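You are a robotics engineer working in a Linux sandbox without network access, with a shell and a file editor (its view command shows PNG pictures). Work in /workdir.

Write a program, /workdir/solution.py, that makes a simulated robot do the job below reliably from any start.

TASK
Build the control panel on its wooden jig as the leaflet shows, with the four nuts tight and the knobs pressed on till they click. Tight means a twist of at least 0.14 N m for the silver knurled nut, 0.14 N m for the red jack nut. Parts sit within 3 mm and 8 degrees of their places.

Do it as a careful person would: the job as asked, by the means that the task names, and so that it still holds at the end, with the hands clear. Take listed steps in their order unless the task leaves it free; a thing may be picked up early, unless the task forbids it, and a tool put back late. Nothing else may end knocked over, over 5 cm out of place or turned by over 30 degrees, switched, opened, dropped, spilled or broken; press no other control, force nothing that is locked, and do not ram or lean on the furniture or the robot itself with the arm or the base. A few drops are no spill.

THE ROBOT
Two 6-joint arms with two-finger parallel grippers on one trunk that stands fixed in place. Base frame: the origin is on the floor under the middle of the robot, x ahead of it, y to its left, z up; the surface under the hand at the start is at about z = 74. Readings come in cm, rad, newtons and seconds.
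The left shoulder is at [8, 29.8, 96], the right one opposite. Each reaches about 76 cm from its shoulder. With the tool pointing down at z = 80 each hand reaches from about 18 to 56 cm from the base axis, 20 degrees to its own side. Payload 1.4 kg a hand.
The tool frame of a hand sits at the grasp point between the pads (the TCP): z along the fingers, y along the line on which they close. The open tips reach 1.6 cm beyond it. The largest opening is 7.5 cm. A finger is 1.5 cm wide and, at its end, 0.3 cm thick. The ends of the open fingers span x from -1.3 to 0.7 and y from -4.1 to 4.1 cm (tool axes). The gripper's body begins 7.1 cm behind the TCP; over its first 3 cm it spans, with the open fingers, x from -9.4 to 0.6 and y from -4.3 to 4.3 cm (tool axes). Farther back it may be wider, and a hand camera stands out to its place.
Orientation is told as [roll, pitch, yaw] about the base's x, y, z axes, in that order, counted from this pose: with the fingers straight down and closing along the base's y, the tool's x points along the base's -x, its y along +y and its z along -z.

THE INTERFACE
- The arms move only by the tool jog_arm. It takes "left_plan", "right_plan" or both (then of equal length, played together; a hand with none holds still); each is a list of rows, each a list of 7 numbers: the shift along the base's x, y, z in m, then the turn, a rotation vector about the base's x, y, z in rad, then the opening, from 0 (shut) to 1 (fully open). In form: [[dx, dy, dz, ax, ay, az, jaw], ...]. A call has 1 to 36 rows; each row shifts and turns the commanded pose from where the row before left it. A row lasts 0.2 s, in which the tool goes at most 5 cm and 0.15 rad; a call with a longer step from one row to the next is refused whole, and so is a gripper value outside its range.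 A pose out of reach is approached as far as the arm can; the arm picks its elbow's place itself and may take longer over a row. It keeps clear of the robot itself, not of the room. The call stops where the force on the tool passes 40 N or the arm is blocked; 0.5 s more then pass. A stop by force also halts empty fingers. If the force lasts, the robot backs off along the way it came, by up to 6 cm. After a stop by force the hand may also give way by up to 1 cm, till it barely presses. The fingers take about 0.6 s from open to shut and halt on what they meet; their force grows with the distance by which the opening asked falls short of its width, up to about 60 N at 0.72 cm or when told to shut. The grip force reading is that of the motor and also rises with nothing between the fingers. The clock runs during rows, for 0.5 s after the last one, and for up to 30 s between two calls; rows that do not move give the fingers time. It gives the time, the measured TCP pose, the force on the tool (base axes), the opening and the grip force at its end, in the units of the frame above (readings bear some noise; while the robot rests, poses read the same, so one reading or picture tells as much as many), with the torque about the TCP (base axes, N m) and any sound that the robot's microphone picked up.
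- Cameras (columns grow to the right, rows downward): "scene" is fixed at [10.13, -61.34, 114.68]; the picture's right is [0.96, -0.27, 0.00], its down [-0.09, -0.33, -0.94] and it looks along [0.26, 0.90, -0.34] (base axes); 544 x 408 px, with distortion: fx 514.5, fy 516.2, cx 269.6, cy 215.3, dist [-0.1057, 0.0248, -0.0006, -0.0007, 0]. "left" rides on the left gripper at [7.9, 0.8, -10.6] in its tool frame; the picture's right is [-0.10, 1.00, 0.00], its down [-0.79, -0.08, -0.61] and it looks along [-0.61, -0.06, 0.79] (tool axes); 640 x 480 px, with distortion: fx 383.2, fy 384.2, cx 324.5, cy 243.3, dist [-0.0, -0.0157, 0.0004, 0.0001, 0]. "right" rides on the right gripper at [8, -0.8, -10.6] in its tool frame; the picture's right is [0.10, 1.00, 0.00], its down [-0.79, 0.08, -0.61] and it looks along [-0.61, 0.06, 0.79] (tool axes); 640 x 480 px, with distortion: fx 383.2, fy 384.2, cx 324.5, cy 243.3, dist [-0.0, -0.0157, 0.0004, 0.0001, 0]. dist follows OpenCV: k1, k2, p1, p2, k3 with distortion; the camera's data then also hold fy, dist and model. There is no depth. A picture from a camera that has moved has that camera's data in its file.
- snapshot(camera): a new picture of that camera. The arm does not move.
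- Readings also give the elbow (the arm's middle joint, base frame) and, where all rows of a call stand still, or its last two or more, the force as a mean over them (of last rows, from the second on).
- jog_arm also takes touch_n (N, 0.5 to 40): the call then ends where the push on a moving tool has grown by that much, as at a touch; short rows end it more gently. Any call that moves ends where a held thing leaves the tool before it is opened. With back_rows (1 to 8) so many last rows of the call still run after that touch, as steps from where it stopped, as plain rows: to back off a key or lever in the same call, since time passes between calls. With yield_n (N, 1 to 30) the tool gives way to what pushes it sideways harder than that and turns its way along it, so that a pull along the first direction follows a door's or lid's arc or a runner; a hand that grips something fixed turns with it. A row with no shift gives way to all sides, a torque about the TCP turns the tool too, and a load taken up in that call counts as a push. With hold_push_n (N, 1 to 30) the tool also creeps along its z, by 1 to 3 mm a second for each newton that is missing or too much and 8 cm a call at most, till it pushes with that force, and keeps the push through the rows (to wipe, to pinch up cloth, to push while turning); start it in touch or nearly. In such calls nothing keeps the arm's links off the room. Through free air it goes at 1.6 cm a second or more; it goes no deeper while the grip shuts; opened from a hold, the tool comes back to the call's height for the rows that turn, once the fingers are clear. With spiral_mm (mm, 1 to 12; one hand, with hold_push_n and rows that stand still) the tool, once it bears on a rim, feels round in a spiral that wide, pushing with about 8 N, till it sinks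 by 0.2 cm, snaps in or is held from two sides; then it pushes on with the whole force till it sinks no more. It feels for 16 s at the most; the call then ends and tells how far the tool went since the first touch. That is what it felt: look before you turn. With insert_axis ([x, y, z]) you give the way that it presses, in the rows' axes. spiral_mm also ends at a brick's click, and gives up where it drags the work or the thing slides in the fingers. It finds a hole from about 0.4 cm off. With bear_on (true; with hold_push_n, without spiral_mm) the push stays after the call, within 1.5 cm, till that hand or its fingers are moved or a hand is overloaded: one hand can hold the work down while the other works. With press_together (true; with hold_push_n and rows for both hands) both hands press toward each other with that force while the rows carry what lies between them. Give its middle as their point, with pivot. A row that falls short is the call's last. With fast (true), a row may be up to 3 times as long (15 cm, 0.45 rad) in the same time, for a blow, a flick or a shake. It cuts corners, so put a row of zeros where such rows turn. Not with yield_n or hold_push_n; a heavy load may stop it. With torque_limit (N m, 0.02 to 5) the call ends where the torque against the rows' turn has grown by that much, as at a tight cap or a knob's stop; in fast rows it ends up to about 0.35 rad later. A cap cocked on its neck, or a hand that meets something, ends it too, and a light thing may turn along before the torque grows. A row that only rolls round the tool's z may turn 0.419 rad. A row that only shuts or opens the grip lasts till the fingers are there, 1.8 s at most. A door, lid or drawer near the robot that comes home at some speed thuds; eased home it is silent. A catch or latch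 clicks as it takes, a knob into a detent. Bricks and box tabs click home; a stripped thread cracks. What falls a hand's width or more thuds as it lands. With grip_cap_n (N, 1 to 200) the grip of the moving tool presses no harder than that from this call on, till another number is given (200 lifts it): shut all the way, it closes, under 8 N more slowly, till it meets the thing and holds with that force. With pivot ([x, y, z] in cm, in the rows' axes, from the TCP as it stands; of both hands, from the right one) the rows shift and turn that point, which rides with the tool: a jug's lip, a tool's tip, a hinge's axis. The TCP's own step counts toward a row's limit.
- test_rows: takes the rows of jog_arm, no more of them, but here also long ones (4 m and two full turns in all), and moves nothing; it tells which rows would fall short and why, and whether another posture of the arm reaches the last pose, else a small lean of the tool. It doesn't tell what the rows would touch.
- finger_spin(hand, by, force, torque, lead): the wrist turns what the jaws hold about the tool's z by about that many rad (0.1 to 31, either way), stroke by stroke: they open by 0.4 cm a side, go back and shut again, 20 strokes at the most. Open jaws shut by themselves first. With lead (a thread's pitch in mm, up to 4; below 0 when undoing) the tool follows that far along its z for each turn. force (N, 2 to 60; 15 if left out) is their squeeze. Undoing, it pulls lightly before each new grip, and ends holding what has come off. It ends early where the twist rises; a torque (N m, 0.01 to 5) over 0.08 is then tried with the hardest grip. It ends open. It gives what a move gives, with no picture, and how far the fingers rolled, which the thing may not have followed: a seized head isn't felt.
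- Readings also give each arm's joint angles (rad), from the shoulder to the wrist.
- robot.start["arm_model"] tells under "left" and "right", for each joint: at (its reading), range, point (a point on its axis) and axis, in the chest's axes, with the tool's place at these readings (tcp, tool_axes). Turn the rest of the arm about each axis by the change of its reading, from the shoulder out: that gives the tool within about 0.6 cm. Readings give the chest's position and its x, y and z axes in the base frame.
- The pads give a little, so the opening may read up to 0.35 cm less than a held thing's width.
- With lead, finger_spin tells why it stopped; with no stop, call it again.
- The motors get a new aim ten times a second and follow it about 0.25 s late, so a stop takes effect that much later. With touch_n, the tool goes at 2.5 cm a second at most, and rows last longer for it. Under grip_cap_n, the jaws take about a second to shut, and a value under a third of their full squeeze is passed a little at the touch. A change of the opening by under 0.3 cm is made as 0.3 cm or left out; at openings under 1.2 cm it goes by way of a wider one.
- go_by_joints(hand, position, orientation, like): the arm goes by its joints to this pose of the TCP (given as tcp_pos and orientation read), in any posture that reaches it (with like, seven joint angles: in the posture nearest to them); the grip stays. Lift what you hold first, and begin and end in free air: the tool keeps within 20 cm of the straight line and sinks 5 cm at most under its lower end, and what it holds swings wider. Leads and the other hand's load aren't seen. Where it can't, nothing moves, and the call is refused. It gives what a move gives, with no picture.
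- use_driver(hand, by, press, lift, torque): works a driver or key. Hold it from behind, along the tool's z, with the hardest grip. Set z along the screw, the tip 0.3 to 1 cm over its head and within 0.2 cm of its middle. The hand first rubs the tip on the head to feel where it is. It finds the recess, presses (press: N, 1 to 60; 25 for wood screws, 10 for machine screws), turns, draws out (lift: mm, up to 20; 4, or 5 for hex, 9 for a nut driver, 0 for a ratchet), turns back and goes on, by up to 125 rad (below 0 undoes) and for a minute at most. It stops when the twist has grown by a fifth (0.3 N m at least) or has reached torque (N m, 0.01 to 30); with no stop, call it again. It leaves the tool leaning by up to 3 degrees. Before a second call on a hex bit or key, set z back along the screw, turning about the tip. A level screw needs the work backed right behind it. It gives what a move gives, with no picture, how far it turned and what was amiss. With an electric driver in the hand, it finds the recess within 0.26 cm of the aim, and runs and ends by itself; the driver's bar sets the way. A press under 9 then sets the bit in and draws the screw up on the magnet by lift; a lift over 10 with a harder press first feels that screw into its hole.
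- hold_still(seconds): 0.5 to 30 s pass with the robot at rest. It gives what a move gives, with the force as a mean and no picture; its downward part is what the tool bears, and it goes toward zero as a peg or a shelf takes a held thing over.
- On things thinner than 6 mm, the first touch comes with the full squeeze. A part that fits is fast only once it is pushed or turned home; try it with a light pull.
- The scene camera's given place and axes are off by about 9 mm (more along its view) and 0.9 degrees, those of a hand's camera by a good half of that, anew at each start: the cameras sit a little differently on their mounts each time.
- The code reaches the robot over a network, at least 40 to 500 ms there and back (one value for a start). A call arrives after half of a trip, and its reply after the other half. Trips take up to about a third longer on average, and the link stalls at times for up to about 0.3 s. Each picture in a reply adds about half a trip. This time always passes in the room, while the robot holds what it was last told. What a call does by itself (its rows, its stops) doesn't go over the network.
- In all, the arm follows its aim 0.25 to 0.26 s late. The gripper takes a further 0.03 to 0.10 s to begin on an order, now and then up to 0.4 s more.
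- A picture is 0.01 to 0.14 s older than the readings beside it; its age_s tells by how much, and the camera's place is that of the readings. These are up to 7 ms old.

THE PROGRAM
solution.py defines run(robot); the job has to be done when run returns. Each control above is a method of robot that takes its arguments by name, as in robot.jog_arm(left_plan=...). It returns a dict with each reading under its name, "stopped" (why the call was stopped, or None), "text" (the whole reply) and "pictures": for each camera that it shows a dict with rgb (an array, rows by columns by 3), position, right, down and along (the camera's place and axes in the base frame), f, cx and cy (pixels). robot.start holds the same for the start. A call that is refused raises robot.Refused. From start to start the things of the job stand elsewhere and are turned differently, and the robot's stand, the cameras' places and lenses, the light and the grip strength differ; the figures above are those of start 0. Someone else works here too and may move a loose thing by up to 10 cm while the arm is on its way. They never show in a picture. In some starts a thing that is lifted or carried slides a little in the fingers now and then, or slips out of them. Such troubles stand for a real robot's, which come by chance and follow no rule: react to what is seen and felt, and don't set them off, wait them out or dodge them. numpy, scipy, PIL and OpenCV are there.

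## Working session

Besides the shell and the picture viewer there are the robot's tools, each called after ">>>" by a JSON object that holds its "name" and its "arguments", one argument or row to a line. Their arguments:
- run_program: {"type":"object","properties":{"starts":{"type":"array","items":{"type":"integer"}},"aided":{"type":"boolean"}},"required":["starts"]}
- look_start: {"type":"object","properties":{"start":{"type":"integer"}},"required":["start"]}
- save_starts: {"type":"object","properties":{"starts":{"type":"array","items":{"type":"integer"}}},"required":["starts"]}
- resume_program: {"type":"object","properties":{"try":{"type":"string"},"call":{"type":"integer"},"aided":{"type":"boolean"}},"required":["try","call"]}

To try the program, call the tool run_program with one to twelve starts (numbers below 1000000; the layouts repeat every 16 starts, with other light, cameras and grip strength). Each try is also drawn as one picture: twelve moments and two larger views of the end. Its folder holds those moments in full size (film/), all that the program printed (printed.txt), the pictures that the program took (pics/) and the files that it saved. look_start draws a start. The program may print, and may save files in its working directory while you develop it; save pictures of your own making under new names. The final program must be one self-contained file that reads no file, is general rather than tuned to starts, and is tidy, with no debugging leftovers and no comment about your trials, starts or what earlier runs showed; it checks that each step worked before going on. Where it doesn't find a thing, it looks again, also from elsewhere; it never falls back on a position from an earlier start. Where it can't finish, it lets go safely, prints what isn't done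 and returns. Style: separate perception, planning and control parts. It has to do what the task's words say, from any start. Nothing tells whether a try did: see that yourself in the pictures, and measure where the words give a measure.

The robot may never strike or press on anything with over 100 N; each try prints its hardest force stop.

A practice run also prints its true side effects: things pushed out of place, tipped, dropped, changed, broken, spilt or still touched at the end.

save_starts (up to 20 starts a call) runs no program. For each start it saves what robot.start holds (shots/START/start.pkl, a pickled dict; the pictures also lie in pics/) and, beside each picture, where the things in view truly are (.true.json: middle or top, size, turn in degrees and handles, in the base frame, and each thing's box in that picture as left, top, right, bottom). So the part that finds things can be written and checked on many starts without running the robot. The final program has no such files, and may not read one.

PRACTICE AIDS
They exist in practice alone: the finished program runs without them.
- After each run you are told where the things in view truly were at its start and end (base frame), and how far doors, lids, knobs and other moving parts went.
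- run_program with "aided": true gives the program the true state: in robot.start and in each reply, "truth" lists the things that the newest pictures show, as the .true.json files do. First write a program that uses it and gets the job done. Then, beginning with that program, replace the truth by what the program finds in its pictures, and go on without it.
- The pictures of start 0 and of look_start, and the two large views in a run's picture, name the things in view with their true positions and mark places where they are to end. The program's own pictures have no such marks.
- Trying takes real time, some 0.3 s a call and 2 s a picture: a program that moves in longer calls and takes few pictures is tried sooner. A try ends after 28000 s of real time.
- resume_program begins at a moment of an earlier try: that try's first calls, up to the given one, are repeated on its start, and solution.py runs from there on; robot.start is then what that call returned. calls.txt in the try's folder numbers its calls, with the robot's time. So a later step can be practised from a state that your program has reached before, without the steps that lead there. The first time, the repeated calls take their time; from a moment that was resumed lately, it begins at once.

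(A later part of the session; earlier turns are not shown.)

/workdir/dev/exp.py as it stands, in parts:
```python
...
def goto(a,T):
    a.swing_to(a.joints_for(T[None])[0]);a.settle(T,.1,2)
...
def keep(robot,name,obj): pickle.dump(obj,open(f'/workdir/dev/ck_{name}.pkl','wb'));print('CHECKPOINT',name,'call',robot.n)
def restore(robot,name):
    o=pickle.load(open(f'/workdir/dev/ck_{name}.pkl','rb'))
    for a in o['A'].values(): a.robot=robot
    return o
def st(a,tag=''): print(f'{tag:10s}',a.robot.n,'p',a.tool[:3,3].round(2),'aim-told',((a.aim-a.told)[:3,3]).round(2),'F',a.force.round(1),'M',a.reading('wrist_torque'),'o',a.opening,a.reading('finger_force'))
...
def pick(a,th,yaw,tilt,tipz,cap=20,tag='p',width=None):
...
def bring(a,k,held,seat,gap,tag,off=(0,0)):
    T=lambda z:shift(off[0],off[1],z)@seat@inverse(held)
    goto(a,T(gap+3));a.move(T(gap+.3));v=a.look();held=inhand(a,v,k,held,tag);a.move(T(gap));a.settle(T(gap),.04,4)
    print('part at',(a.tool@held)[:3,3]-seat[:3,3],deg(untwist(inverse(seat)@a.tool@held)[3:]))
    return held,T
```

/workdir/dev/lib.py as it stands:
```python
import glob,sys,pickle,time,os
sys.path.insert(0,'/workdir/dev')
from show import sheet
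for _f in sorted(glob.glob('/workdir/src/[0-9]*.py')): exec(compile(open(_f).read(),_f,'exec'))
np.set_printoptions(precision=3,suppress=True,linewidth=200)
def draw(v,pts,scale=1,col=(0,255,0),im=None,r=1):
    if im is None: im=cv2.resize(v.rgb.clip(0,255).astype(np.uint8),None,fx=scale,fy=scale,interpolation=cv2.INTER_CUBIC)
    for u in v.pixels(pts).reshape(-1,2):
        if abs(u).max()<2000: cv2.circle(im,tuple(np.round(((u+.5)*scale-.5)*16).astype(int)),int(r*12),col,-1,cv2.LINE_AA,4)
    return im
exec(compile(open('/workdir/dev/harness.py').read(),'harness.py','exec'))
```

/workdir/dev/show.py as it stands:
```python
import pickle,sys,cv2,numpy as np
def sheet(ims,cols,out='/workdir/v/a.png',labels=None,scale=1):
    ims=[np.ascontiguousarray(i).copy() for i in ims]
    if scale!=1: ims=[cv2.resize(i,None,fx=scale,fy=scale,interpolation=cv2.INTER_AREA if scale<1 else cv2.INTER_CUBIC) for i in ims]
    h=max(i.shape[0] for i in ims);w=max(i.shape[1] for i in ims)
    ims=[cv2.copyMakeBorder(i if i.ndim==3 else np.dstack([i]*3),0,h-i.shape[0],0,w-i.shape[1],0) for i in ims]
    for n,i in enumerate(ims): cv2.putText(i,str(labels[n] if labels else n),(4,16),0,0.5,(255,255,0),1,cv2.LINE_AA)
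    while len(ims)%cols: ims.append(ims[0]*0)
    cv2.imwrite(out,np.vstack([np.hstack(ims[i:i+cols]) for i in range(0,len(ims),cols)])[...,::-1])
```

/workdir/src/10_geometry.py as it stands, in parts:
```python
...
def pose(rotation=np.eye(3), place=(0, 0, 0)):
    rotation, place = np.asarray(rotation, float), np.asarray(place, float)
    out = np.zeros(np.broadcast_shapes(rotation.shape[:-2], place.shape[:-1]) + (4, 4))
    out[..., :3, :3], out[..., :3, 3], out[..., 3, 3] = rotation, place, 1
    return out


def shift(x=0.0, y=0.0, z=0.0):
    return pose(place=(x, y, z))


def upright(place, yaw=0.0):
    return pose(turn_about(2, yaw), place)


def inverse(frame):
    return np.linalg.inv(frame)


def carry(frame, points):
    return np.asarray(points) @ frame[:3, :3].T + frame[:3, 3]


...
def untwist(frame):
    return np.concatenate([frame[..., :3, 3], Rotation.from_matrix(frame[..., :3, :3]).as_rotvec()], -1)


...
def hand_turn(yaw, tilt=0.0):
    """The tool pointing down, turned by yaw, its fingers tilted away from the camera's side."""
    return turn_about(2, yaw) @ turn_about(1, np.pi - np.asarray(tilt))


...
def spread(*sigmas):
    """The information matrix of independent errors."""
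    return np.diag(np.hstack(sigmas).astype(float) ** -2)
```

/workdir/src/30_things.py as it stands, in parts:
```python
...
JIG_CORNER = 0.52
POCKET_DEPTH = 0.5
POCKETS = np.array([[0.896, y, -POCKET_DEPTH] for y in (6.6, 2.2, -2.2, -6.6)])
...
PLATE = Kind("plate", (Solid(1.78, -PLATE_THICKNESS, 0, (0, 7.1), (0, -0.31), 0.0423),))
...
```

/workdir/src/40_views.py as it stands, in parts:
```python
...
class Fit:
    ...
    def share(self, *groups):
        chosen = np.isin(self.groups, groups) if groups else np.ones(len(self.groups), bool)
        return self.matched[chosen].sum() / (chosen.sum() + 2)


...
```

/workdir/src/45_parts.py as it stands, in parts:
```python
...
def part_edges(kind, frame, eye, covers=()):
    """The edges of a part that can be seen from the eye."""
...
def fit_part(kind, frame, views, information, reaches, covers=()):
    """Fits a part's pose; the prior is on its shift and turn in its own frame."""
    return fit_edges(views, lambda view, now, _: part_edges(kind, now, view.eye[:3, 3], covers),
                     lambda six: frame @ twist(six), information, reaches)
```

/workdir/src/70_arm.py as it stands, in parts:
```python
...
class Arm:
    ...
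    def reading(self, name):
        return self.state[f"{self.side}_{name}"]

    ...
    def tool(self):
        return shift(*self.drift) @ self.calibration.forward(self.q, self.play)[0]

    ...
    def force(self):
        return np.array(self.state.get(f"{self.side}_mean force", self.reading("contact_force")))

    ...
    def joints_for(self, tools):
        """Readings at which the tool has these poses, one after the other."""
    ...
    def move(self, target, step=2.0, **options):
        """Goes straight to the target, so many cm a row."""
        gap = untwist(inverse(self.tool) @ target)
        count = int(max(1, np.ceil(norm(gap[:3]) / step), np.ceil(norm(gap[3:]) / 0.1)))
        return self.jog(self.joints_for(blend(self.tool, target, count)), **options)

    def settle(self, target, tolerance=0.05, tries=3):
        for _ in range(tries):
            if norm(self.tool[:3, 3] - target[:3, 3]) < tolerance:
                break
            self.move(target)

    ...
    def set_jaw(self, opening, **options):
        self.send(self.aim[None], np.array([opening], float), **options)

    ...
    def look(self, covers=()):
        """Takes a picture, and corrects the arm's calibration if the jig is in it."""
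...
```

>>> {"name": "run_program", "arguments": {
  "starts": [1],
  "aided": true
}}

```text
start 1: the program ran to its end; ended at 179 s after 171 calls; force stops 0; side effects: none; picture: runs/007_start1/film.png
truly, at the start (base frame, cm): large volume potentiometer middle [28.6, 19.2, 75.8], turned -40.0 degrees; large volume potentiometer middle [47.6, 23.7, 75.8], turned 153.0 degrees; blue tone potentiometer middle [45.4, 4.2, 75.8], turned 82.0 degrees; black jack socket middle [48.5, 17.4, 75.0], turned 115.0 degrees; tapered control panel middle [27.1, 2.8, 75.1], turned -91.0 degrees; silver knurled nut middle [38.4, -9.8, 74.4], turned -130.0 degrees; silver knurled nut middle [43.5, -10.1, 74.4], turned 166.0 degrees; silver knurled nut middle [49.4, -16.4, 74.4], turned 10.0 degrees; red jack nut middle [52.6, 2.4, 74.4], turned 45.0 degrees; black skirted knob middle [47.2, -2.0, 74.9], turned 159.0 degrees; black skirted knob middle [41.2, 22.4, 74.9], turned -114.0 degrees; black skirted knob middle [50.1, 10.8, 74.9], turned 34.0 degrees; green pickup base middle [26.3, -40.5, 76.2], turned -90.0 degrees; grey bar magnet middle [27.5, -56.5, 74.4], turned -90.0 degrees; grey bar magnet middle [32.5, -56.5, 74.4], turned -90.0 degrees; steel pole piece middle [32.0, -27.0, 75.8], turned -90.0 degrees
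truly, at the end (base frame, cm): large volume potentiometer middle [38.4, 11.6, 77.7], turned -91.0 degrees; large volume potentiometer middle [38.2, 7.0, 78.1], turned -87.0 degrees; blue tone potentiometer middle [38.5, 2.8, 77.7], turned -91.0 degrees; black jack socket middle [38.3, -1.5, 76.9], turned -90.0 degrees; tapered control panel middle [27.1, 2.8, 75.1], turned -91.0 degrees; silver knurled nut middle [38.4, -9.8, 74.4], turned -130.0 degrees; silver knurled nut middle [43.5, -10.1, 74.4], turned 166.0 degrees; silver knurled nut middle [49.4, -16.4, 74.4], turned 10.0 degrees; red jack nut middle [52.6, 2.4, 74.4], turned 45.0 degrees; black skirted knob middle [47.2, -2.0, 74.9], turned 159.0 degrees; black skirted knob middle [41.2, 22.4, 74.9], turned -114.0 degrees; black skirted knob middle [50.1, 10.8, 74.9], turned 34.0 degrees; green pickup base middle [26.3, -40.5, 76.2], turned -90.0 degrees; steel pole piece middle [40.0, -23.0, 75.8], turned -90.0 degrees; steel pole piece middle [36.0, -23.0, 75.8], turned -90.0 degrees; steel pole piece middle [44.0, -23.0, 75.8], turned -90.0 degrees
 ] M [0.04, 0.01, 0.02] o 2.27 18.9
inhand p2 [ 0.017  0.063 -0.047] [ 0.4  0.5 -0.1] 0.780952380952381 y -0.019
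inhand h2 [ 0.006  0.013 -0.015] [ 0.3 -0.3 -0.1] 0.8 y -0.021
part at [0.052 0.191 0.738] [-0.1  0.1 -0.1]
z0.5       130 p [ 0.86 -1.94  2.36] aim-told [-0.02  0.03  0.01] F [-0.7  0.9 -0.1] M [0.03, 0.01, -0.01] o 2.27 19.1
     part [-0.066  0.217  0.548]
z0.3       131 p [ 0.88 -1.94  2.34] aim-told [-0.05  0.01 -0.17] F [-1.   1.6  3.3] M [0.03, 0.01, -0.01] o 2.27 19.1
     part [-0.051  0.231  0.526]
z0.1       132 p [ 0.87 -1.93  2.27] aim-told [-0.06 -0.02 -0.3 ] F [-2.   0.7  5.6] M [0.02, 0.02, 0.0] o 2.27 18.7
     part [-0.064  0.235  0.457]
z-0.1      133 p [ 0.93 -1.89  2.2 ] aim-told [-0.07  0.   -0.43] F [-1.1 -1.   9.9] M [0.03, 0.12, 0.0] o 2.27 19.2
     part [0.011 0.287 0.387]
z-0.3      134 p [ 0.92 -1.89  2.16] aim-told [-0.08 -0.02 -0.59] F [-2.6 -0.1 10.6] M [0.07, 0.1, -0.06] o 2.27 18.7
     part [-0.001  0.284  0.348]
inhand s2 [0.011 0.001 0.025] [ 1.4 -0.5 -0. ] 0.7333333333333333 y -0.012
RESULT [-0.043  0.011  0.055] [ 0.9  3.2 -3.3] 0.45614035087719296
fit [0.016 0.001 0.026 0.001 0.001 0.003] 0.8 False
at grasp   152 p [ 9.82 12.11 -0.18] aim-told [-0.07  0.19 -0.07] F [-1.2  0.9  0.8] M [0.0, 0.0, 0.0] o 3.55 0.1
shut       153 p [ 9.85 12.11 -0.23] aim-told [-0.1   0.18 -0.01] F [ 0.3 -0.4  1.3] M [-0.01, 0.0, -0.02] o 1.89 19.6
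inhand p3 [0.029 0.03  0.073] [0.7 0.1 0.9] 0.8106060606060606 y 0.001
inhand h3 [-0.035 -0.025  0.033] [-0.6  0.4 -0.3] 0.7557251908396947 y 0.006
part at [-0.025  0.005  0.779] [ 0.   0.1 -0.1]
z0.5       161 p [ 0.83 -6.6   2.33] aim-told [ 0.02  0.05 -0.09] F [-0.8  0.4 -0.1] M [0.02, 0.0, 0.05] o 1.89 19.0
     part [-0.042  0.017  0.59 ]
z0.3       162 p [ 0.82 -6.58  2.13] aim-told [ 0.06  0.06 -0.08] F [-1.1 -0.2  0.9] M [0.01, 0.0, 0.01] o 1.89 18.9
     part [-0.059  0.035  0.382]
z0.1       163 p [ 0.84 -6.58  1.9 ] aim-told [ 0.02  0.05 -0.05] F [-0.5 -0.6 -0.1] M [-0.01, 0.0, 0.01] o 1.89 19.4
     part [-0.029  0.037  0.153]
z-0.1      164 p [ 0.87 -6.61  1.79] aim-told [-0.03  0.04 -0.14] F [-0.7 -0.4 -0.4] M [0.0, 0.01, 0.06] o 1.89 19.5
     part [-0.007  0.015  0.043]
z-0.3      165 p [ 0.9  -6.54  1.63] aim-told [-0.02  0.02 -0.19] F [-0.1  0.2  3. ] M [-0.02, 0.02, -0.01] o 1.89 19.3
     part [ 0.022  0.077 -0.117]
inhand s3 [-0.007 -0.008  0.017] [-0.1  0.2  0.1] 0.8 y 0.005
RESULT [ 0.002  0.019 -0.084] [-0.2 -0.4 -0.4] 0.8121212121212121
CHECKPOINT b call 171
```

```bash
cd /workdir; cat > sh.py <<'EOF'
import sys,glob,cv2
sys.path.insert(0,'/workdir/dev')
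from show import sheet
d=sorted(glob.glob('/workdir/runs/*'))[-1] if sys.argv[1]=='-' else glob.glob('/workdir/runs/'+sys.argv[1])[0]
fs=[f for p in sys.argv[4:] for f in sorted(glob.glob(f'{d}/{p}.*g'))]
sheet([cv2.imread(f)[...,::-1] for f in fs],int(sys.argv[2]),labels=[f.split('/')[-1][:-4] for f in fs],scale=float(sys.argv[3]))
EOF
d=$(ls -d runs/* | tail -1); grep -v '^cal' $d/printed.txt | head -64 | cut -c1-170; python sh.py - 4 .6 'p?' 'h?' 's?'
```

```text
jig True [38.127  5.133 76.493]
CHECKPOINT a call 33
fit [-0.012 -0.01  -0.012 -0.001 -0.001  0.002] 0.8402366863905325 True
at grasp   45 p [-9.16 14.52 -0.25] aim-told [-0.14  0.12  0.04] F [ 0.5 -0.1 -0.9] M [-0.02, 0.04, 0.03] o 4.0 0.0
shut       46 p [-9.19 14.54 -0.28] aim-told [-0.11  0.09  0.07] F [-0.2 -0.1  0.1] M [-0.02, 0.04, -0.02] o 2.27 19.3
inhand p0 [ 0.016  0.036 -0.067] [-1.1 -1.4  2.5] 0.6470588235294118 y 0.035
inhand h0 [ 0.044 -0.083 -0.071] [-1.9 -1.  -0.3] 0.7333333333333333 y 0.021
part at [-0.07   0.06   0.652] [ 0.2  0.1 -0. ]
z0.5       58 p [0.92 6.53 2.49] aim-told [-0.08  0.08 -0.05] F [ 0.3 -0.1  0.2] M [0.01, 0.03, -0.04] o 2.27 19.5
     part [ 0.003 -0.02   0.594]
z0.3       59 p [0.93 6.62 2.39] aim-told [-0.09 -0.02 -0.15] F [0.1 0.3 1.5] M [0.02, 0.0, -0.01] o 2.27 19.0
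     part [0.009 0.073 0.495]
z0.1       60 p [0.91 6.65 2.14] aim-told [-0.03  0.02 -0.1 ] F [-0.2  0.2  0.4] M [0.0, 0.01, 0.0] o 2.27 19.1
     part [-0.006  0.097  0.245]
z-0.1      61 p [0.88 6.64 1.95] aim-told [-0.04 -0.04 -0.11] F [-0.2  0.3  0.2] M [0.0, -0.01, 0.02] o 2.27 19.0
     part [-0.036  0.09   0.055]
z-0.3      62 p [0.89 6.63 1.9 ] aim-told [-0.09 -0.1  -0.26] F [ 1.5 -1.2  4.2] M [0.02, -0.02, -0.03] o 2.27 19.3
     part [-0.026  0.079  0.005]
inhand s0 [ 0.015 -0.032 -0.031] [-0.5 -0.2 -0.1] 0.7777777777777778 y 0.013
RESULT [-0.031 -0.018 -0.095] [-0.  -0.1 -0.6] 0.8562874251497006
fit [ 0.016 -0.018  0.067 -0.001  0.001  0.004] 0.7964071856287425 True
at grasp   80 p [ 9.27 18.21 -0.14] aim-told [-0.15  0.07 -0.06] F [-0.5  0.7  0.3] M [0.01, 0.02, -0.07] o 3.97 0.1
shut       81 p [ 9.25 18.21 -0.19] aim-told [-0.13  0.08 -0.  ] F [0.1 0.1 0.2] M [0.01, -0.01, 0.01] o 2.27 19.3
inhand p1 [-0.043 -0.025  0.047] [0.1 0.8 0.7] 0.6 y 0.005
inhand h1 [-0.03  -0.023  0.054] [ 0.2 -0.2 -0.6] 0.6370370370370371 y 0.004
part at [ 0.195 -0.036  0.768] [-0.1  0.  -0.1]
z0.5       93 p [0.99 2.29 2.26] aim-told [-0.1  -0.06 -0.04] F [ 0.1  0.  -0.3] M [0.01, 0.03, 0.01] o 2.27 19.3
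     part [0.066 0.043 0.562]
z0.3       94 p [1.02 2.31 2.13] aim-told [-0.08  0.01 -0.11] F [0.2 1.1 0.8] M [0.02, 0.0, -0.06] o 2.27 19.3
     part [0.106 0.069 0.436]
z0.1       95 p [1.   2.29 2.08] aim-told [-0.09 -0.01 -0.26] F [0.7 1.2 4. ] M [0.01, 0.08, 0.0] o 2.27 19.4
     part [0.08  0.046 0.384]
z-0.1      96 p [1.   2.29 1.97] aim-told [-0.08  0.01 -0.35] F [0.9 1.  4.6] M [0.0, 0.07, 0.04] o 2.27 19.3
     part [0.081 0.046 0.275]
z-0.3      97 p [1.   2.29 1.91] aim-told [-0.09 -0.02 -0.49] F [-0.8  1.4  6.3] M [-0.01, 0.08, 0.03] o 2.27 19.1
     part [0.079 0.048 0.215]
inhand s1 [-0.03  -0.032  0.053] [-1.9  1.8 -0.7] 0.6343283582089553 y -0.005
RESULT [-0.088  0.022  0.152] [ 1.2  0.6 -2.3] 0.41317365269461076
fit [ 0.005 -0.004  0.03  -0.     0.002 -0.003] 0.8092485549132948 True
at grasp   116 p [ 6.73 -0.87 -0.22] aim-told [-0.07  0.12 -0.03] F [ 0.9 -1.1 -0.2] M [-0.01, -0.01, -0.03] o 3.97 0.2
shut       117 p [ 6.77 -0.9  -0.16] aim-told [-0.15  0.11 -0.09] F [ 0.4 -0.2  1. ] M [0.04, 0.01, 0.02] o 2.27 18.9
inhand p2 [ 0.017  0.063 -0.047] [ 0.4  0.5 -0.1] 0.780952380952381 y -0.019
inhand h2 [ 0.006  0.013 -0.015] [ 0.3 -0.3 -0.1] 0.8 y -0.021
part at [0.052 0.191 0.738] [-0.1  0.1 -0.1]
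z0.5       130 p [ 0.86 -1.94  2.36] aim-told [-0.02  0.03  0.01] F [-0.7  0.9 -0.1] M [0.03, 0.01, -0.01] o 2.27 19.1
     part [-0.066  0.217  0.548]
z0.3       131 p [ 0.88 -1.94  2.34] aim-told [-0.05  0.01 -0.17] F [-1.   1.6  3.3] M [0.03, 0.01, -0.01] o 2.27 19.1
     part [-0.051  0.231  0.526]
z0.1       132 p [ 0.87 -1.93  2.27] aim-told [-0.06 -0.02 -0.3 ] F [-2.   0.7  5.6] M [0.02, 0.02, 0.0] o 2.27 18.7
     part [-0.064  0.235  0.457]
z-0.1      133 p [ 0.93 -1.89  2.2 ] aim-told [-0.07  0.   -0.43] F [-1.1 -1.   9.9] M [0.03, 0.12, 0.0] o 2.27 19.2
     part [0.011 0.287 0.387]
z-0.3      134 p [ 0.92 -1.89  2.16] aim-told [-0.08 -0.02 -0.59] F [-2.6 -0.1 10.6] M [0.07, 0.1, -0.06] o 2.27 18.7
     part [-0.001  0.284  0.348]
inhand s2 [0.011 0.001 0.025] [ 1.4 -0.5 -0. ] 0.7333333333333333 y -0.012
RESULT [-0.043  0.011  0.055] [ 0.9  3.2 -3.3] 0.45614035087719296
fit [0.016 0.001 0.026 0.001 0.001 0.003] 0.8 False
at grasp   152 p [ 9.82 12.11 -0.18] aim-told [-0.07  0.19 -0.07] F [-1.2  0.9  0.8] M [0.0, 0.0, 0.0] o 3.55 0.1
shut       153 p [ 9.85 12.11 -0.23] aim-told [-0.1   0.18 -0.01] F [ 0.3 -0.4  1.3] M [-0.01, 0.0, -0.02] o 1.89 19.6
inhand p3 [0.029 0.03  0.073] [0.7 0.1 0.9] 0.8106060606060606 y 0.001
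inhand h3 [-0.035 -0.025  0.033] [-0.6  0.4 -0.3] 0.7557251908396947 y 0.006
part at [-0.025  0.005  0.779] [ 0.   0.1 -0.1]
z0.5       161 p [ 0.83 -6.6   2.33] aim-told [ 0.02  0.05 -0.09] F [-0.8  0.4 -0.1] M [0.02, 0.0, 0.05] o 1.89 19.0
     part [-0.042  0.017  0.59 ]
```

View /workdir/v/a.png

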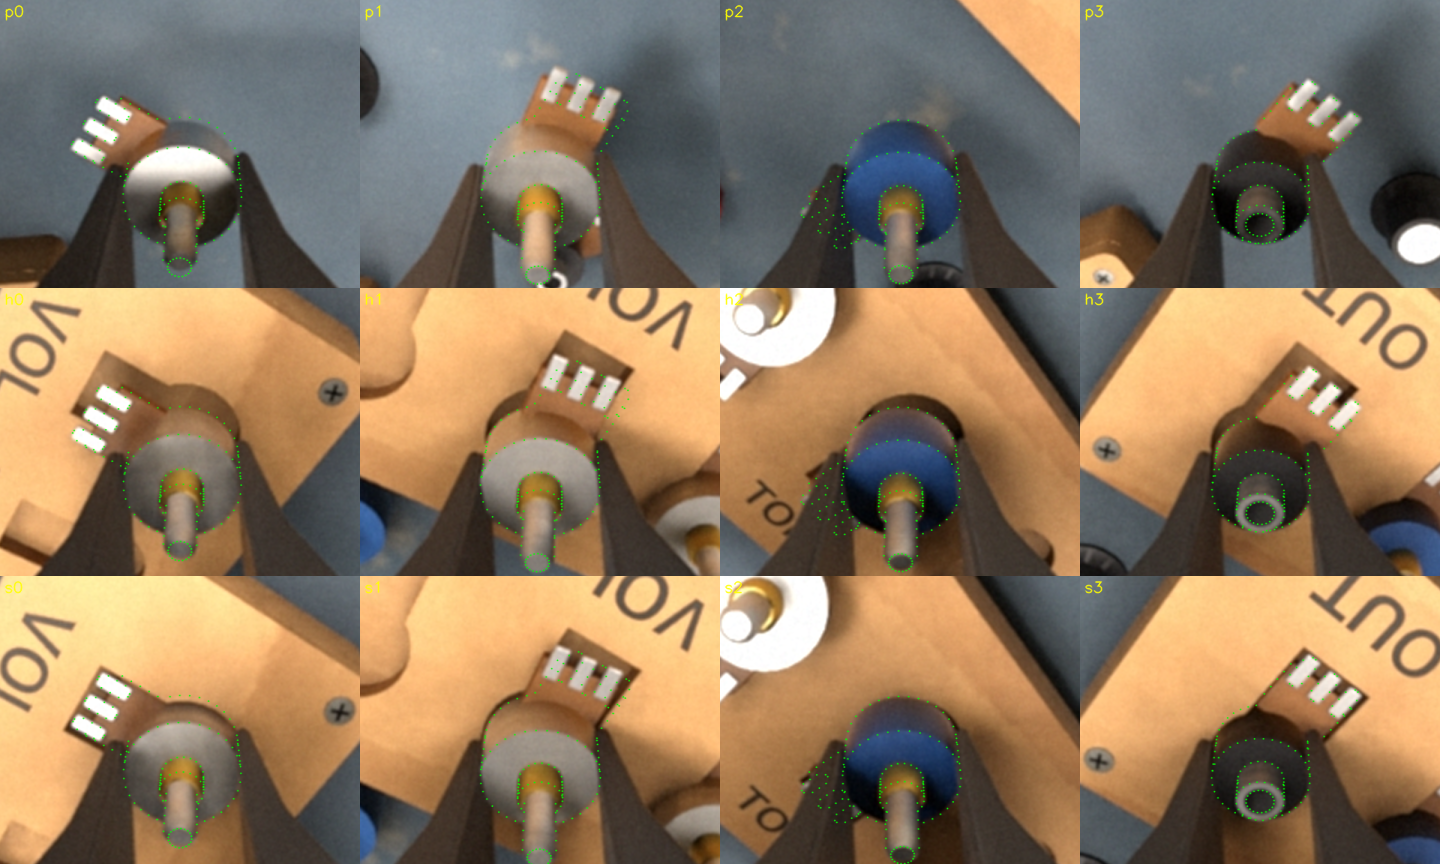

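```bash
cd /workdir; sed -i 's/^POCKET_DEPTH = 0.5/POCKET_DEPTH = 0.6/' src/30_things.py; cat >> dev/exp.py <<'EOF'
def inhand(a,v,k,held,tag):
    fs=[fit_part(k,v.tool@held@upright((0,0,0),y),[v],spread(.08,.08,.03,.01,.01,.1 if k.has_tab else .001),(5,3,2,2)) for y in ((0,-.14,.14,-.28,.28) if k.has_tab else (0,))]
    f=max(fs,key=lambda f:f.share(TAB_EDGE));d=untwist(inverse(v.tool@held)@f.frame)
    print('inhand',tag,d[:3].round(2),deg(d[3:]),round(f.share(),2),round(f.share(TAB_EDGE),2),'y',(inverse(v.tool)@f.frame)[1,3].round(3))
    sv(tag,v,carry(f.frame,part_edges(k,f.frame,v.eye[:3,3]).points),crop=(220,110,420,270),scale=3)
    return inverse(v.tool)@f.frame
def circle(a,seat,held,z,r,yaw=0.,n=16):
    t=np.arange(1,n+1)/n;rr=r*np.sin(np.pi*t)**.5*(t<1)
    P=seat@upright(np.c_[rr*np.cos(4*np.pi*t),rr*np.sin(4*np.pi*t),z+0*t],yaw*np.sin(6*np.pi*t))@inverse(held)
    return a.jog(a.joints_for(P),touching=True)
def part(a,held,seat,tag): d=untwist(inverse(seat)@a.tool@held);print(f'  {tag:8s}',a.robot.n,d[:3].round(2),deg(d[3:]),'F',a.force.round(1),'M',a.reading('wrist_torque'),a.opening);return d
EOF
cat > solution.py <<'EOF'
import sys; sys.path.insert(0,'/workdir/dev')
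from exp import *
def run(robot):
    robot=Spy(robot);c=restore(robot,'a');A=c['A'];things=c['things'];a=A['left'];robot.n=33
    for i,pk,yaw,tilt,off in((0,0,0,0,(.15,0)),(1,1,-80,0,(-.15,0)),(2,2,-135,15,(0,.15)),(3,3,-110,0,(.1,-.1))):
        th=things[i];held=pick(a,th,yaw,tilt,.8,tag=f'p{i}');seat=upright(POCKETS[pk])
        held,T=bring(a,th.kind,held,seat,.85,f'h{i}',off)
        a.move(T(.35),touching=True);part(a,held,seat,'rim')
        for r in(.12,.22,.3):
            circle(a,seat,held,.3,r,.04);part(a,held,seat,'circ')
            a.move(shift(z=-.1)@seat@inverse(held),touching=True,step=.2)
            if part(a,held,seat,'push')[2]<.2: break
        a.set_jaw(3.6);a.move(T(4));v=a.look()
        f=fit_part(th.kind,seat,[v],spread(.1,.1,.2,.03,.03,.05),(5,3,2,2));print('RESULT',f.values[:3],deg(f.values[3:]),f.share());th.frame=f.frame
        a.move(T(8))
    keep(robot,'b',dict(A=A,things=things))
    th=things[4];G=lambda z:th.frame@pose(hand_turn(-np.pi/2),(0,.3,TIP-.6+z))
    a.jaw=5.5;goto(a,G(8));v=a.look();f=fit_part(PLATE,th.frame,[v],spread(.3,.3,.1,.02,.02,.05),(8,5,3,2));th.frame=f.frame;print('plate',f.values,f.share())
    a.move(G(2));a.move(G(0));a.settle(G(0));st(a);held=inverse(a.tool)@th.frame;a.set_jaw(0,grip_cap_n=30);st(a)
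    a.move(G(6.5),step=1);st(a)
    def ih(tag):
        v=a.look(things[:4]);f=fit_part(PLATE,v.tool@held,[v],spread(.1,.1,.05,.03,.03,.04),(8,5,3,2));print('ih',v.on_jig,f.values[:3],deg(f.values[3:]),f.share());sv(tag,v,carry(f.frame,FIXED_EDGES[PLATE].points),scale=1);return inverse(v.tool)@f.frame
    held=ih('q0');seat=upright((.896,0,1.0));T=lambda z:shift(z=z)@seat@inverse(held)
    a.move(T(4));a.move(T(2.6));held=ih('q1');a.settle(T(2.5));part(a,held,seat,'over')
    for z in(1.8,1.0): a.move(T(z),step=.3);part(a,held,seat,'down')
    a.settle(T(1.0));ih('q2')
    for z in(.6,.3,0,-.2): a.move(T(z),step=.3,touching=True);part(a,held,seat,'down')
    ih('q3');a.set_jaw(5.5);a.move(T(5));v=a.look(things[:4]);f=fit_part(PLATE,seat,[v],spread(.1,.1,.2,.03,.03,.04),(8,5,3,2),things[:4]);print('RESULT',f.values,f.share());th.frame=f.frame
    sv('q4',v,carry(f.frame,FIXED_EDGES[PLATE].points),scale=1);a.move(T(9))
    keep(robot,'c',dict(A=A,things=things))
EOF
```

```text
(no output)
```

>>> {"name": "resume_program", "arguments": {
  "try": "007_start1",
  "call": 33,
  "aided": true
}}

```text
start 1: the program ran to its end; ended at 224 s after 147 calls; force stops 0; side effects: none; picture: runs/008_start1/film.png
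truly, at the start (base frame, cm): large volume potentiometer middle [28.6, 19.2, 75.8], turned -40.0 degrees; large volume potentiometer middle [47.6, 23.7, 75.8], turned 153.0 degrees; blue tone potentiometer middle [45.4, 4.2, 75.8], turned 82.0 degrees; black jack socket middle [48.5, 17.4, 75.0], turned 115.0 degrees; tapered control panel middle [27.1, 2.8, 75.1], turned -91.0 degrees; silver knurled nut middle [38.4, -9.8, 74.4], turned -130.0 degrees; silver knurled nut middle [43.5, -10.1, 74.4], turned 166.0 degrees; silver knurled nut middle [49.4, -16.4, 74.4], turned 10.0 degrees; red jack nut middle [52.6, 2.4, 74.4], turned 45.0 degrees; black skirted knob middle [47.2, -2.0, 74.9], turned 159.0 degrees; black skirted knob middle [41.2, 22.4, 74.9], turned -114.0 degrees; black skirted knob middle [50.1, 10.8, 74.9], turned 34.0 degrees; green pickup base middle [26.3, -40.5, 76.2], turned -90.0 degrees; grey bar magnet middle [27.5, -56.5, 74.4], turned -90.0 degrees; grey bar magnet middle [32.5, -56.5, 74.4], turned -90.0 degrees; steel pole piece middle [32.0, -27.0, 75.8], turned -90.0 degrees
truly, at the end (base frame, cm): large volume potentiometer middle [38.5, 11.6, 77.7], turned -89.0 degrees; large volume potentiometer middle [38.5, 7.2, 77.7], turned -87.0 degrees; blue tone potentiometer middle [38.5, 2.8, 77.7], turned -91.0 degrees; black jack socket middle [38.3, -1.6, 76.9], turned -90.0 degrees; tapered control panel middle [27.2, 2.8, 75.1], turned -91.0 degrees; silver knurled nut middle [38.4, -9.8, 74.4], turned -130.0 degrees; silver knurled nut middle [43.5, -10.1, 74.4], turned 166.0 degrees; silver knurled nut middle [49.4, -16.4, 74.4], turned 10.0 degrees; red jack nut middle [52.6, 2.4, 74.4], turned 45.0 degrees; black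 skirted knob middle [47.2, -2.0, 74.9], turned 159.0 degrees; black skirted knob middle [41.2, 22.4, 74.9], turned -114.0 degrees; black skirted knob middle [50.1, 10.8, 74.9], turned 34.0 degrees; green pickup base middle [26.3, -40.5, 76.2], turned -90.0 degrees; steel pole piece middle [32.0, -27.0, 75.8], turned -90.0 degrees; grey bar magnet middle [27.5, -56.5, 74.4], turned -90.0 degrees; grey bar magnet middle [32.5, -56.5, 74.4], turned -90.0 degrees
.9 0.6 5.1] M [-0.01, 0.03, 0.01] 2.27
RESULT [ 0.05  -0.018 -0.025] [ 0.1 -0.  -1.1] 0.7724550898203593
fit [0.055 0.05  0.02  0.001 0.001 0.003] 0.8242424242424242 False
at grasp   130 p [ 9.81 12.17 -0.12] aim-told [-0.17 -0.1   0.01] F [-1.2  0.1  1.3] M [0.02, 0.01, 0.0] o 3.58 0.2
shut       131 p [ 9.79 12.18 -0.19] aim-told [-0.14 -0.07  0.08] F [0.2 0.1 0.7] M [-0.02, 0.02, 0.02] o 1.89 19.4
inhand p3 [0.02 0.01 0.02] [0.3 0.1 0.1] 0.81 0.85 y -0.004
inhand h3 [-0.02 -0.    0.02] [-0.1  0.3 -0. ] 0.78 0.85 y 0.011
part at [ 0.113 -0.14   0.82 ] [ 0.1 -0.   0.2]
  rim      142 [ 0.16 -0.19  0.52] [-0.2 -0.1 -0.1] F [ 3.  -0.3  2.9] M [-0.01, -0.04, 0.0] 1.89
  circ     143 [-0.06 -0.02  0.26] [-0.2 -0.1 -0.3] F [ 1.  -0.8 -1.1] M [-0.03, 0.0, 0.03] 1.89
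  push     144 [-0.02 -0.05  0.09] [-0.4 -0.3 -0.3] F [-0.3 -0.2  0.4] M [-0.02, 0.0, -0.02] 1.89
RESULT [-0.009 -0.017 -0.017] [ 0.  -0.7 -0.7] 0.7818181818181819
CHECKPOINT b call 148
plate [ 0.004  0.025  0.053 -0.003  0.002  0.005] 0.9774011299435028
           156 p [-10.92  -1.87  -0.31] aim-told [-0.01  0.05  0.1 ] F [-1.5  0.2  0.1] M [0.02, 0.01, 0.0] o 5.5 0.1
           157 p [-10.92  -1.89  -0.3 ] aim-told [-0.03  0.05  0.09] F [0.2 0.1 0.2] M [0.02, 0.02, 0.01] o 3.52 28.0
[158] stopped: stopped in row 7 (left hand): the held thing left the tool; the commanded pose is now the measured one
           158 p [-10.92  -1.8    6.12] aim-told [0.02 0.05 0.06] F [ 0.5  0.  -0.6] M [0.02, -0.02, -0.01] o 1.82 0.1
ih True [ 0.044 -0.049 -0.005] [ 2.5 -0.4  0.6] 0.07575757575757576
ih True [ 0.227  0.018 -0.009] [ 1.  -0.4  2.2] 0.10891089108910891
  over     165 [0.02 0.03 2.51] [ 0.1  0.2 -0.1] F [-1.   0.7  0.7] M [0.04, -0.02, 0.04] 0.0
  down     166 [ 0.07 -0.02  1.9 ] [-0.1  0.3 -0. ] F [-1.  -0.5  0.6] M [0.01, -0.03, 0.0] 0.0
  down     167 [0.02 0.03 1.05] [-0.2  0.2 -0.1] F [-0.5  0.2 -0.2] M [0.04, 0.03, 0.0] 0.0
ih True [ 0.026 -0.002 -0.012] [-1.2 -0.8 -0.6] 0.21212121212121213
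  down     172 [-0.07  0.02  0.75] [ 0.  -0.2  0. ] F [0.2 0.2 0. ] M [0.0, 0.02, -0.03] 0.0
  down     173 [-0.05  0.    0.39] [ 0.  -0.1  0. ] F [-0.9  0.7  0. ] M [0.02, 0.01, 0.0] 0.0
  down     174 [-0.04  0.01  0.27] [ 0.  -0.2  0. ] F [-0.6 -0.2  3.7] M [-0.1, -0.04, 0.0] 0.0
  down     175 [-0.01  0.01  0.21] [ 0.1 -0.1 -0. ] F [-2.1  2.6  7.8] M [-0.22, -0.06, -0.02] 0.0
ih True [-0.079  0.    -0.02 ] [-0.8 -0.5 -0.8] 0.25
RESULT [-0.014  0.016  0.051 -0.004  0.007  0.022] 0.18
CHECKPOINT c call 180
```

```bash
cd /workdir; d=$(ls -d runs/* | tail -1); echo $d; grep -v '^cal\|^fit\|^at gr\|^shut' $d/printed.txt | head -40 | cut -c1-130; python sh.py - 3 .75 'q?'
```

```text
runs/008_start1
inhand p0 [-0.07  0.11 -0.02] [-0.2 -0.8  1.3] 0.55 0.55 y 0.018
inhand h0 [ 0.04 -0.02 -0.02] [-0.  -0.7  0.2] 0.62 0.77 y 0.039
part at [ 0.169 -0.003  0.83 ] [-0.   0.1 -0.2]
  rim      51 [0.11 0.03 0.68] [-0.   0.1 -0.2] F [ 1.2 -1.4  6.9] M [0.0, -0.08, -0.02] 2.27
  circ     52 [-0.06  0.18  0.37] [ 0.4  0.1 -0.2] F [-2.2  2.  -0.8] M [0.0, 0.0, -0.06] 2.27
  push     53 [-0.04  0.08  0.18] [ 0.3 -0.  -0.3] F [ 0.1 -0.4  3. ] M [0.02, 0.01, -0.02] 2.27
RESULT [ 0.029 -0.017  0.016] [-0.1 -0.2  0.8] 0.8383233532934131
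inhand p1 [-0.04 -0.02  0.03] [0.1 0.7 0.1] 0.7 0.76 y 0.008
inhand h1 [-0.03 -0.01  0.03] [ 0.1  0.2 -0.3] 0.81 0.85 y 0.012
part at [-0.06  -0.027  0.861] [-0.  -0.1  0. ]
  rim      84 [-0.08 -0.01  0.43] [-0.  -0.1  0.1] F [ 0.8 -0.7  0. ] M [0.02, 0.0, -0.02] 2.27
  circ     85 [-0.02 -0.03  0.34] [ 0.1  0.  -0.1] F [ 3.1 -2.  -1.5] M [0.04, 0.01, -0.02] 2.27
  push     86 [-0.03 -0.02 -0.02] [-0.  -0.1 -0.1] F [-0.7  0.2  0.2] M [0.02, 0.01, 0.0] 2.27
RESULT [-0.019  0.032  0.023] [-0.  -0.3  0. ] 0.8323353293413174
inhand p2 [-0.11 -0.12 -0.02] [-0.2  0.1  1.6] 0.46 0.72 y 0.018
inhand h2 [-0.03 -0.05 -0.03] [-0.  -0.3 -2.6] 0.59 0.85 y 0.007
part at [0.01  0.192 0.808] [0.  0.  0.1]
  rim      112 [0.01 0.19 0.69] [0.  0.1 0.1] F [-1.2  1.2  3.9] M [0.03, 0.11, 0.04] 2.27
  circ     113 [-0.02  0.03  0.6 ] [-0.1 -0.2 -0.1] F [-1.2  1.2  5.1] M [0.05, 0.03, -0.02] 2.27
  push     114 [ 0.  -0.   0.5] [-0.1 -0.2 -0.1] F [-0.6  1.3  8.7] M [0.12, 0.07, 0.0] 2.27
  circ     115 [-0.1  -0.13  0.31] [-0.3  0.2  0.5] F [ 0.   0.8 -0.6] M [0.0, 0.01, -0.02] 2.27
  push     116 [-0.12 -0.15  0.16] [-0.3  0.2  0.4] F [0.9 0.6 5.1] M [-0.01, 0.03, 0.01] 2.27
RESULT [ 0.05  -0.018 -0.025] [ 0.1 -0.  -1.1] 0.7724550898203593
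inhand p3 [0.02 0.01 0.02] [0.3 0.1 0.1] 0.81 0.85 y -0.004
inhand h3 [-0.02 -0.    0.02] [-0.1  0.3 -0. ] 0.78 0.85 y 0.011
part at [ 0.113 -0.14   0.82 ] [ 0.1 -0.   0.2]
  rim      142 [ 0.16 -0.19  0.52] [-0.2 -0.1 -0.1] F [ 3.  -0.3  2.9] M [-0.01, -0.04, 0.0] 1.89
  circ     143 [-0.06 -0.02  0.26] [-0.2 -0.1 -0.3] F [ 1.  -0.8 -1.1] M [-0.03, 0.0, 0.03] 1.89
  push     144 [-0.02 -0.05  0.09] [-0.4 -0.3 -0.3] F [-0.3 -0.2  0.4] M [-0.02, 0.0, -0.02] 1.89
RESULT [-0.009 -0.017 -0.017] [ 0.  -0.7 -0.7] 0.7818181818181819
CHECKPOINT b call 148
plate [ 0.004  0.025  0.053 -0.003  0.002  0.005] 0.9774011299435028
           156 p [-10.92  -1.87  -0.31] aim-told [-0.01  0.05  0.1 ] F [-1.5  0.2  0.1] M [0.02, 0.01, 0.0] o 5.5 0.1
           157 p [-10.92  -1.89  -0.3 ] aim-told [-0.03  0.05  0.09] F [0.2 0.1 0.2] M [0.02, 0.02, 0.01] o 3.52 28.0
[158] stopped: stopped in row 7 (left hand): the held thing left the tool; the commanded pose is now the measured one
           158 p [-10.92  -1.8    6.12] aim-told [0.02 0.05 0.06] F [ 0.5  0.  -0.6] M [0.02, -0.02, -0.01] o 1.82 0.1
ih True [ 0.044 -0.049 -0.005] [ 2.5 -0.4  0.6] 0.07575757575757576
ih True [ 0.227  0.018 -0.009] [ 1.  -0.4  2.2] 0.10891089108910891
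  over     165 [0.02 0.03 2.51] [ 0.1  0.2 -0.1] F [-1.   0.7  0.7] M [0.04, -0.02, 0.04] 0.0
  down     166 [ 0.07 -0.02  1.9 ] [-0.1  0.3 -0. ] F [-1.  -0.5  0.6] M [0.01, -0.03, 0.0] 0.0
```

View /workdir/v/a.png

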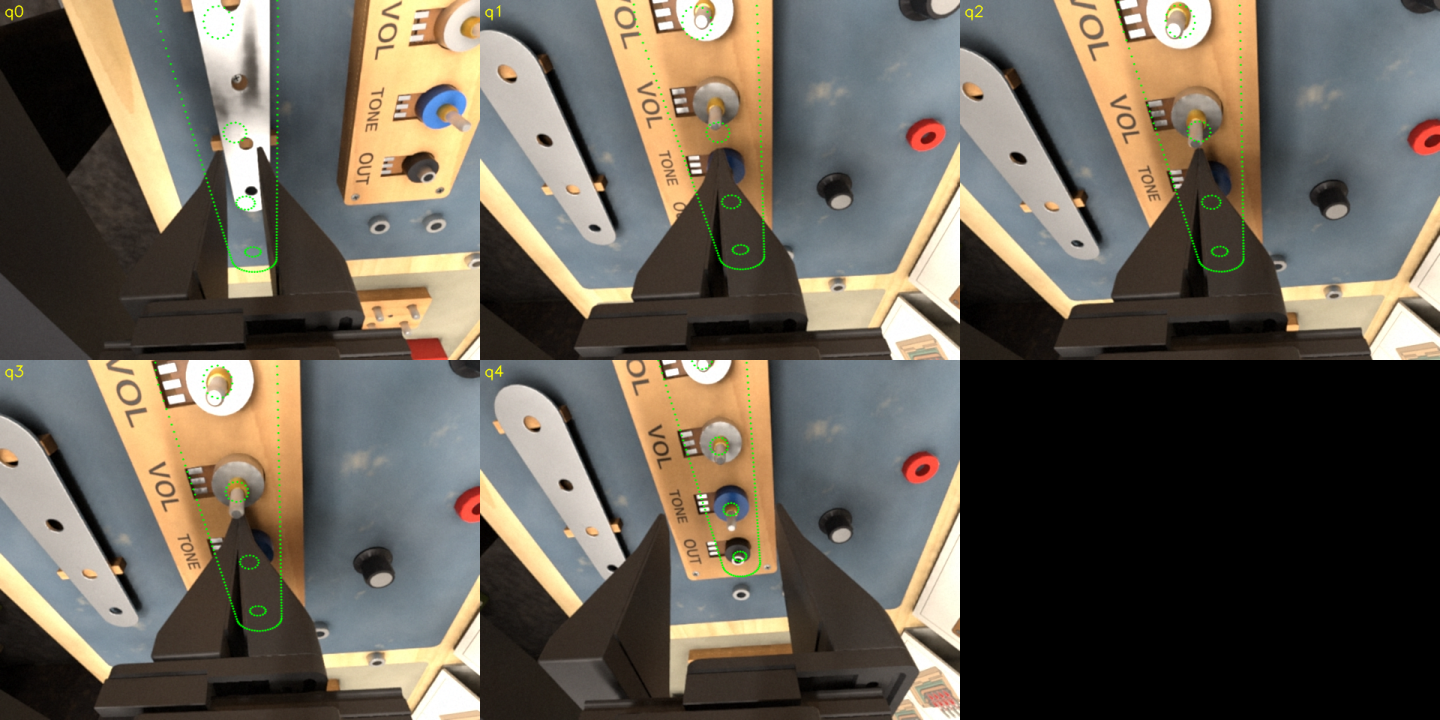

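```bash
cd /workdir; cat > solution.py <<'EOF'
import sys; sys.path.insert(0,'/workdir/dev')
from exp import *
def run(robot):
    robot=Spy(robot);c=restore(robot,'b');A=c['A'];things=c['things'];a=A['left'];robot.n=148
    th=things[4];G=lambda z:th.frame@pose(hand_turn(-np.pi/2),(0,.3,TIP-.6+z))
    def ih(tag):
        v=a.look(things[:4]);f=fit_part(PLATE,v.tool@held,[v],spread(.1,.1,.05,.03,.03,.04),(8,5,3,2));print('ih',v.on_jig,f.values[:3],deg(f.values[3:]),f.share());sv(tag,v,carry(f.frame,FIXED_EDGES[PLATE].points),scale=1);return inverse(v.tool)@f.frame
    for k in range(3):
        a.jaw=5.5;goto(a,G(8));v=a.look();f=fit_part(PLATE,th.frame,[v],spread(.3,.3,.1,.02,.02,.05),(8,5,3,2));th.frame=f.frame;print('plate',f.values,f.share())
        a.move(G(2));a.move(G(0));a.settle(G(0));st(a);held=inverse(a.tool)@th.frame;a.set_jaw(0,grip_cap_n=30);st(a)
        if a.move(G(1.5),step=1): continue
        st(a);held=ih('q0')
        if a.move(G(6.5),step=1): continue
        st(a);break
    held=ih('q0b');seat=upright((.896,0,1.0));T=lambda z:shift(z=z)@seat@inverse(held)
    a.move(T(4));a.move(T(2.6));held=ih('q1');a.settle(T(2.5));part(a,held,seat,'over')
    for z in(1.8,1.0): a.move(T(z),step=.3);part(a,held,seat,'down')
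    a.settle(T(1.0));ih('q2')
    for z in(.6,.3,0,-.2): a.move(T(z),step=.3,touching=True);part(a,held,seat,'down')
    ih('q3');a.set_jaw(5.5);a.move(T(5));v=a.look(things[:4]);f=fit_part(PLATE,seat,[v],spread(.1,.1,.2,.03,.03,.04),(8,5,3,2),things[:4]);print('RESULT',f.values,f.share());th.frame=f.frame
    sv('q4',v,carry(f.frame,FIXED_EDGES[PLATE].points),scale=1);a.move(T(9))
    keep(robot,'c',dict(A=A,things=things))
EOF
```

```text
(no output)
```

>>> {"name": "resume_program", "arguments": {
  "try": "008_start1",
  "call": 148,
  "aided": true
}}

```text
start 1: the program ran to its end; ended at 222 s after 34 calls; force stops 0; side effects: none; picture: runs/009_start1/film.png
truly, at the start (base frame, cm): large volume potentiometer middle [28.6, 19.2, 75.8], turned -40.0 degrees; large volume potentiometer middle [47.6, 23.7, 75.8], turned 153.0 degrees; blue tone potentiometer middle [45.4, 4.2, 75.8], turned 82.0 degrees; black jack socket middle [48.5, 17.4, 75.0], turned 115.0 degrees; tapered control panel middle [27.1, 2.8, 75.1], turned -91.0 degrees; silver knurled nut middle [38.4, -9.8, 74.4], turned -130.0 degrees; silver knurled nut middle [43.5, -10.1, 74.4], turned 166.0 degrees; silver knurled nut middle [49.4, -16.4, 74.4], turned 10.0 degrees; red jack nut middle [52.6, 2.4, 74.4], turned 45.0 degrees; black skirted knob middle [47.2, -2.0, 74.9], turned 159.0 degrees; black skirted knob middle [41.2, 22.4, 74.9], turned -114.0 degrees; black skirted knob middle [50.1, 10.8, 74.9], turned 34.0 degrees; green pickup base middle [26.3, -40.5, 76.2], turned -90.0 degrees; grey bar magnet middle [27.5, -56.5, 74.4], turned -90.0 degrees; grey bar magnet middle [32.5, -56.5, 74.4], turned -90.0 degrees; steel pole piece middle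 [32.0, -27.0, 75.8], turned -90.0 degrees
truly, at the end (base frame, cm): large volume potentiometer middle [38.4, 11.6, 77.7], turned -90.0 degrees; large volume potentiometer middle [38.4, 7.2, 77.7], turned -89.0 degrees; blue tone potentiometer middle [38.4, 2.8, 77.7], turned -89.0 degrees; black jack socket middle [38.3, -1.6, 76.9], turned -90.0 degrees; tapered control panel middle [39.0, 4.9, 77.4], turned -90.0 degrees; silver knurled nut middle [38.4, -9.8, 74.4], turned -130.0 degrees; silver knurled nut middle [43.5, -10.1, 74.4], turned 166.0 degrees; silver knurled nut middle [49.4, -16.4, 74.4], turned 10.0 degrees; red jack nut middle [52.6, 2.4, 74.4], turned 45.0 degrees; black skirted knob middle [47.2, -2.0, 74.9], turned 159.0 degrees; black skirted knob middle [41.2, 22.4, 74.9], turned -114.0 degrees; black skirted knob middle [50.1, 10.8, 74.9], turned 34.0 degrees; green pickup base middle [26.3, -40.5, 76.2], turned -90.0 degrees; steel pole piece middle [32.0, -27.0, 75.8], turned -90.0 degrees; grey bar magnet middle [27.5, -56.5, 74.4], turned -90.0 degrees; grey bar magnet middle [32.5, -56.5, 74.4], turned -90.0 degrees
plate [ 0.008  0.026  0.044 -0.002  0.003  0.004] 0.9772727272727273
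           156 p [-10.95  -1.94  -0.32] aim-told [-0.02  0.17  0.06] F [ 0.7 -0.5  0.2] M [-0.01, -0.04, -0.03] o 5.5 0.1
           157 p [-10.95  -1.83  -0.35] aim-told [-0.02  0.06  0.09] F [ 0.1 -0.2  0.2] M [-0.02, -0.02, -0.01] o 3.52 28.9
           158 p [-10.94  -1.87   1.01] aim-told [-0.06  0.11  0.26] F [ 0.6  0.  -2.1] M [0.0, -0.01, 0.0] o 3.52 28.4
ih True [ 0.024 -0.207 -0.005] [-0.  -0.5  0.1] 0.9467455621301775
           160 p [-10.99  -1.78   6.03] aim-told [0.   0.06 0.32] F [-0.4 -0.9 -2.2] M [-0.03, 0.0, 0.03] o 3.52 28.2
ih True [-0.001  0.002  0.   ] [ 0.1  0.2 -0.1] 0.8461538461538461
ih False [0.003 0.012 0.021] [-0.  -0.1  0.1] 0.9464285714285714
  over     167 [-0.02  0.09  2.43] [ 0.2  0.4 -0.1] F [ 0.3 -1.2 -1.3] M [-0.02, 0.01, -0.01] 3.52
  down     168 [ 0.05 -0.06  1.87] [-0.2 -0.1 -0.2] F [ 1.6 -1.3 -2.8] M [0.03, 0.03, -0.02] 3.52
  down     169 [-0.06 -0.07  1.14] [-0.1 -0.3  0.2] F [ 0.6 -0.8 -0.4] M [0.01, 0.01, -0.01] 3.52
ih True [-0.002 -0.006 -0.   ] [ 0.1 -0.2 -0. ] 0.8816568047337278
  down     174 [-0.   -0.01  0.59] [-0.1 -0.1 -0.1] F [ 1.  -2.  -1.9] M [0.0, 0.02, 0.0] 3.52
  down     175 [ 0.01 -0.02  0.41] [-0.2 -0.2 -0.2] F [-0.2 -0.2 -0.8] M [0.0, 0.02, 0.0] 3.52
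  down     176 [ 0.   -0.    0.09] [-0.2 -0.2 -0.2] F [-0.2 -0.1 -0.8] M [-0.01, 0.01, 0.02] 3.52
  down     177 [ 0.01 -0.02 -0.06] [-0.2 -0.2 -0.2] F [-1.4  1.   1.2] M [0.02, 0.06, 0.01] 3.52
ih True [-0.005  0.013  0.005] [ 0.2 -0.  -0. ] 0.8154761904761905
RESULT [-0.032 -0.04  -0.025 -0.008  0.    -0.003] 0.9379310344827586
CHECKPOINT c call 182
```

```bash
cd /workdir; d=$(ls -d runs/* | tail -1); echo $d; head -14 $d/printed.txt | cut -c1-130; python sh.py - 3 .75 'q*'
```

```text
runs/009_start1
plate [ 0.008  0.026  0.044 -0.002  0.003  0.004] 0.9772727272727273
           156 p [-10.95  -1.94  -0.32] aim-told [-0.02  0.17  0.06] F [ 0.7 -0.5  0.2] M [-0.01, -0.04, -0.03] o 5.5 0.1
           157 p [-10.95  -1.83  -0.35] aim-told [-0.02  0.06  0.09] F [ 0.1 -0.2  0.2] M [-0.02, -0.02, -0.01] o 3.52 28.9
           158 p [-10.94  -1.87   1.01] aim-told [-0.06  0.11  0.26] F [ 0.6  0.  -2.1] M [0.0, -0.01, 0.0] o 3.52 28.4
ih True [ 0.024 -0.207 -0.005] [-0.  -0.5  0.1] 0.9467455621301775
           160 p [-10.99  -1.78   6.03] aim-told [0.   0.06 0.32] F [-0.4 -0.9 -2.2] M [-0.03, 0.0, 0.03] o 3.52 28.2
ih True [-0.001  0.002  0.   ] [ 0.1  0.2 -0.1] 0.8461538461538461
ih False [0.003 0.012 0.021] [-0.  -0.1  0.1] 0.9464285714285714
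  over     167 [-0.02  0.09  2.43] [ 0.2  0.4 -0.1] F [ 0.3 -1.2 -1.3] M [-0.02, 0.01, -0.01] 3.52
  down     168 [ 0.05 -0.06  1.87] [-0.2 -0.1 -0.2] F [ 1.6 -1.3 -2.8] M [0.03, 0.03, -0.02] 3.52
  down     169 [-0.06 -0.07  1.14] [-0.1 -0.3  0.2] F [ 0.6 -0.8 -0.4] M [0.01, 0.01, -0.01] 3.52
ih True [-0.002 -0.006 -0.   ] [ 0.1 -0.2 -0. ] 0.8816568047337278
  down     174 [-0.   -0.01  0.59] [-0.1 -0.1 -0.1] F [ 1.  -2.  -1.9] M [0.0, 0.02, 0.0] 3.52
  down     175 [ 0.01 -0.02  0.41] [-0.2 -0.2 -0.2] F [-0.2 -0.2 -0.8] M [0.0, 0.02, 0.0] 3.52
```

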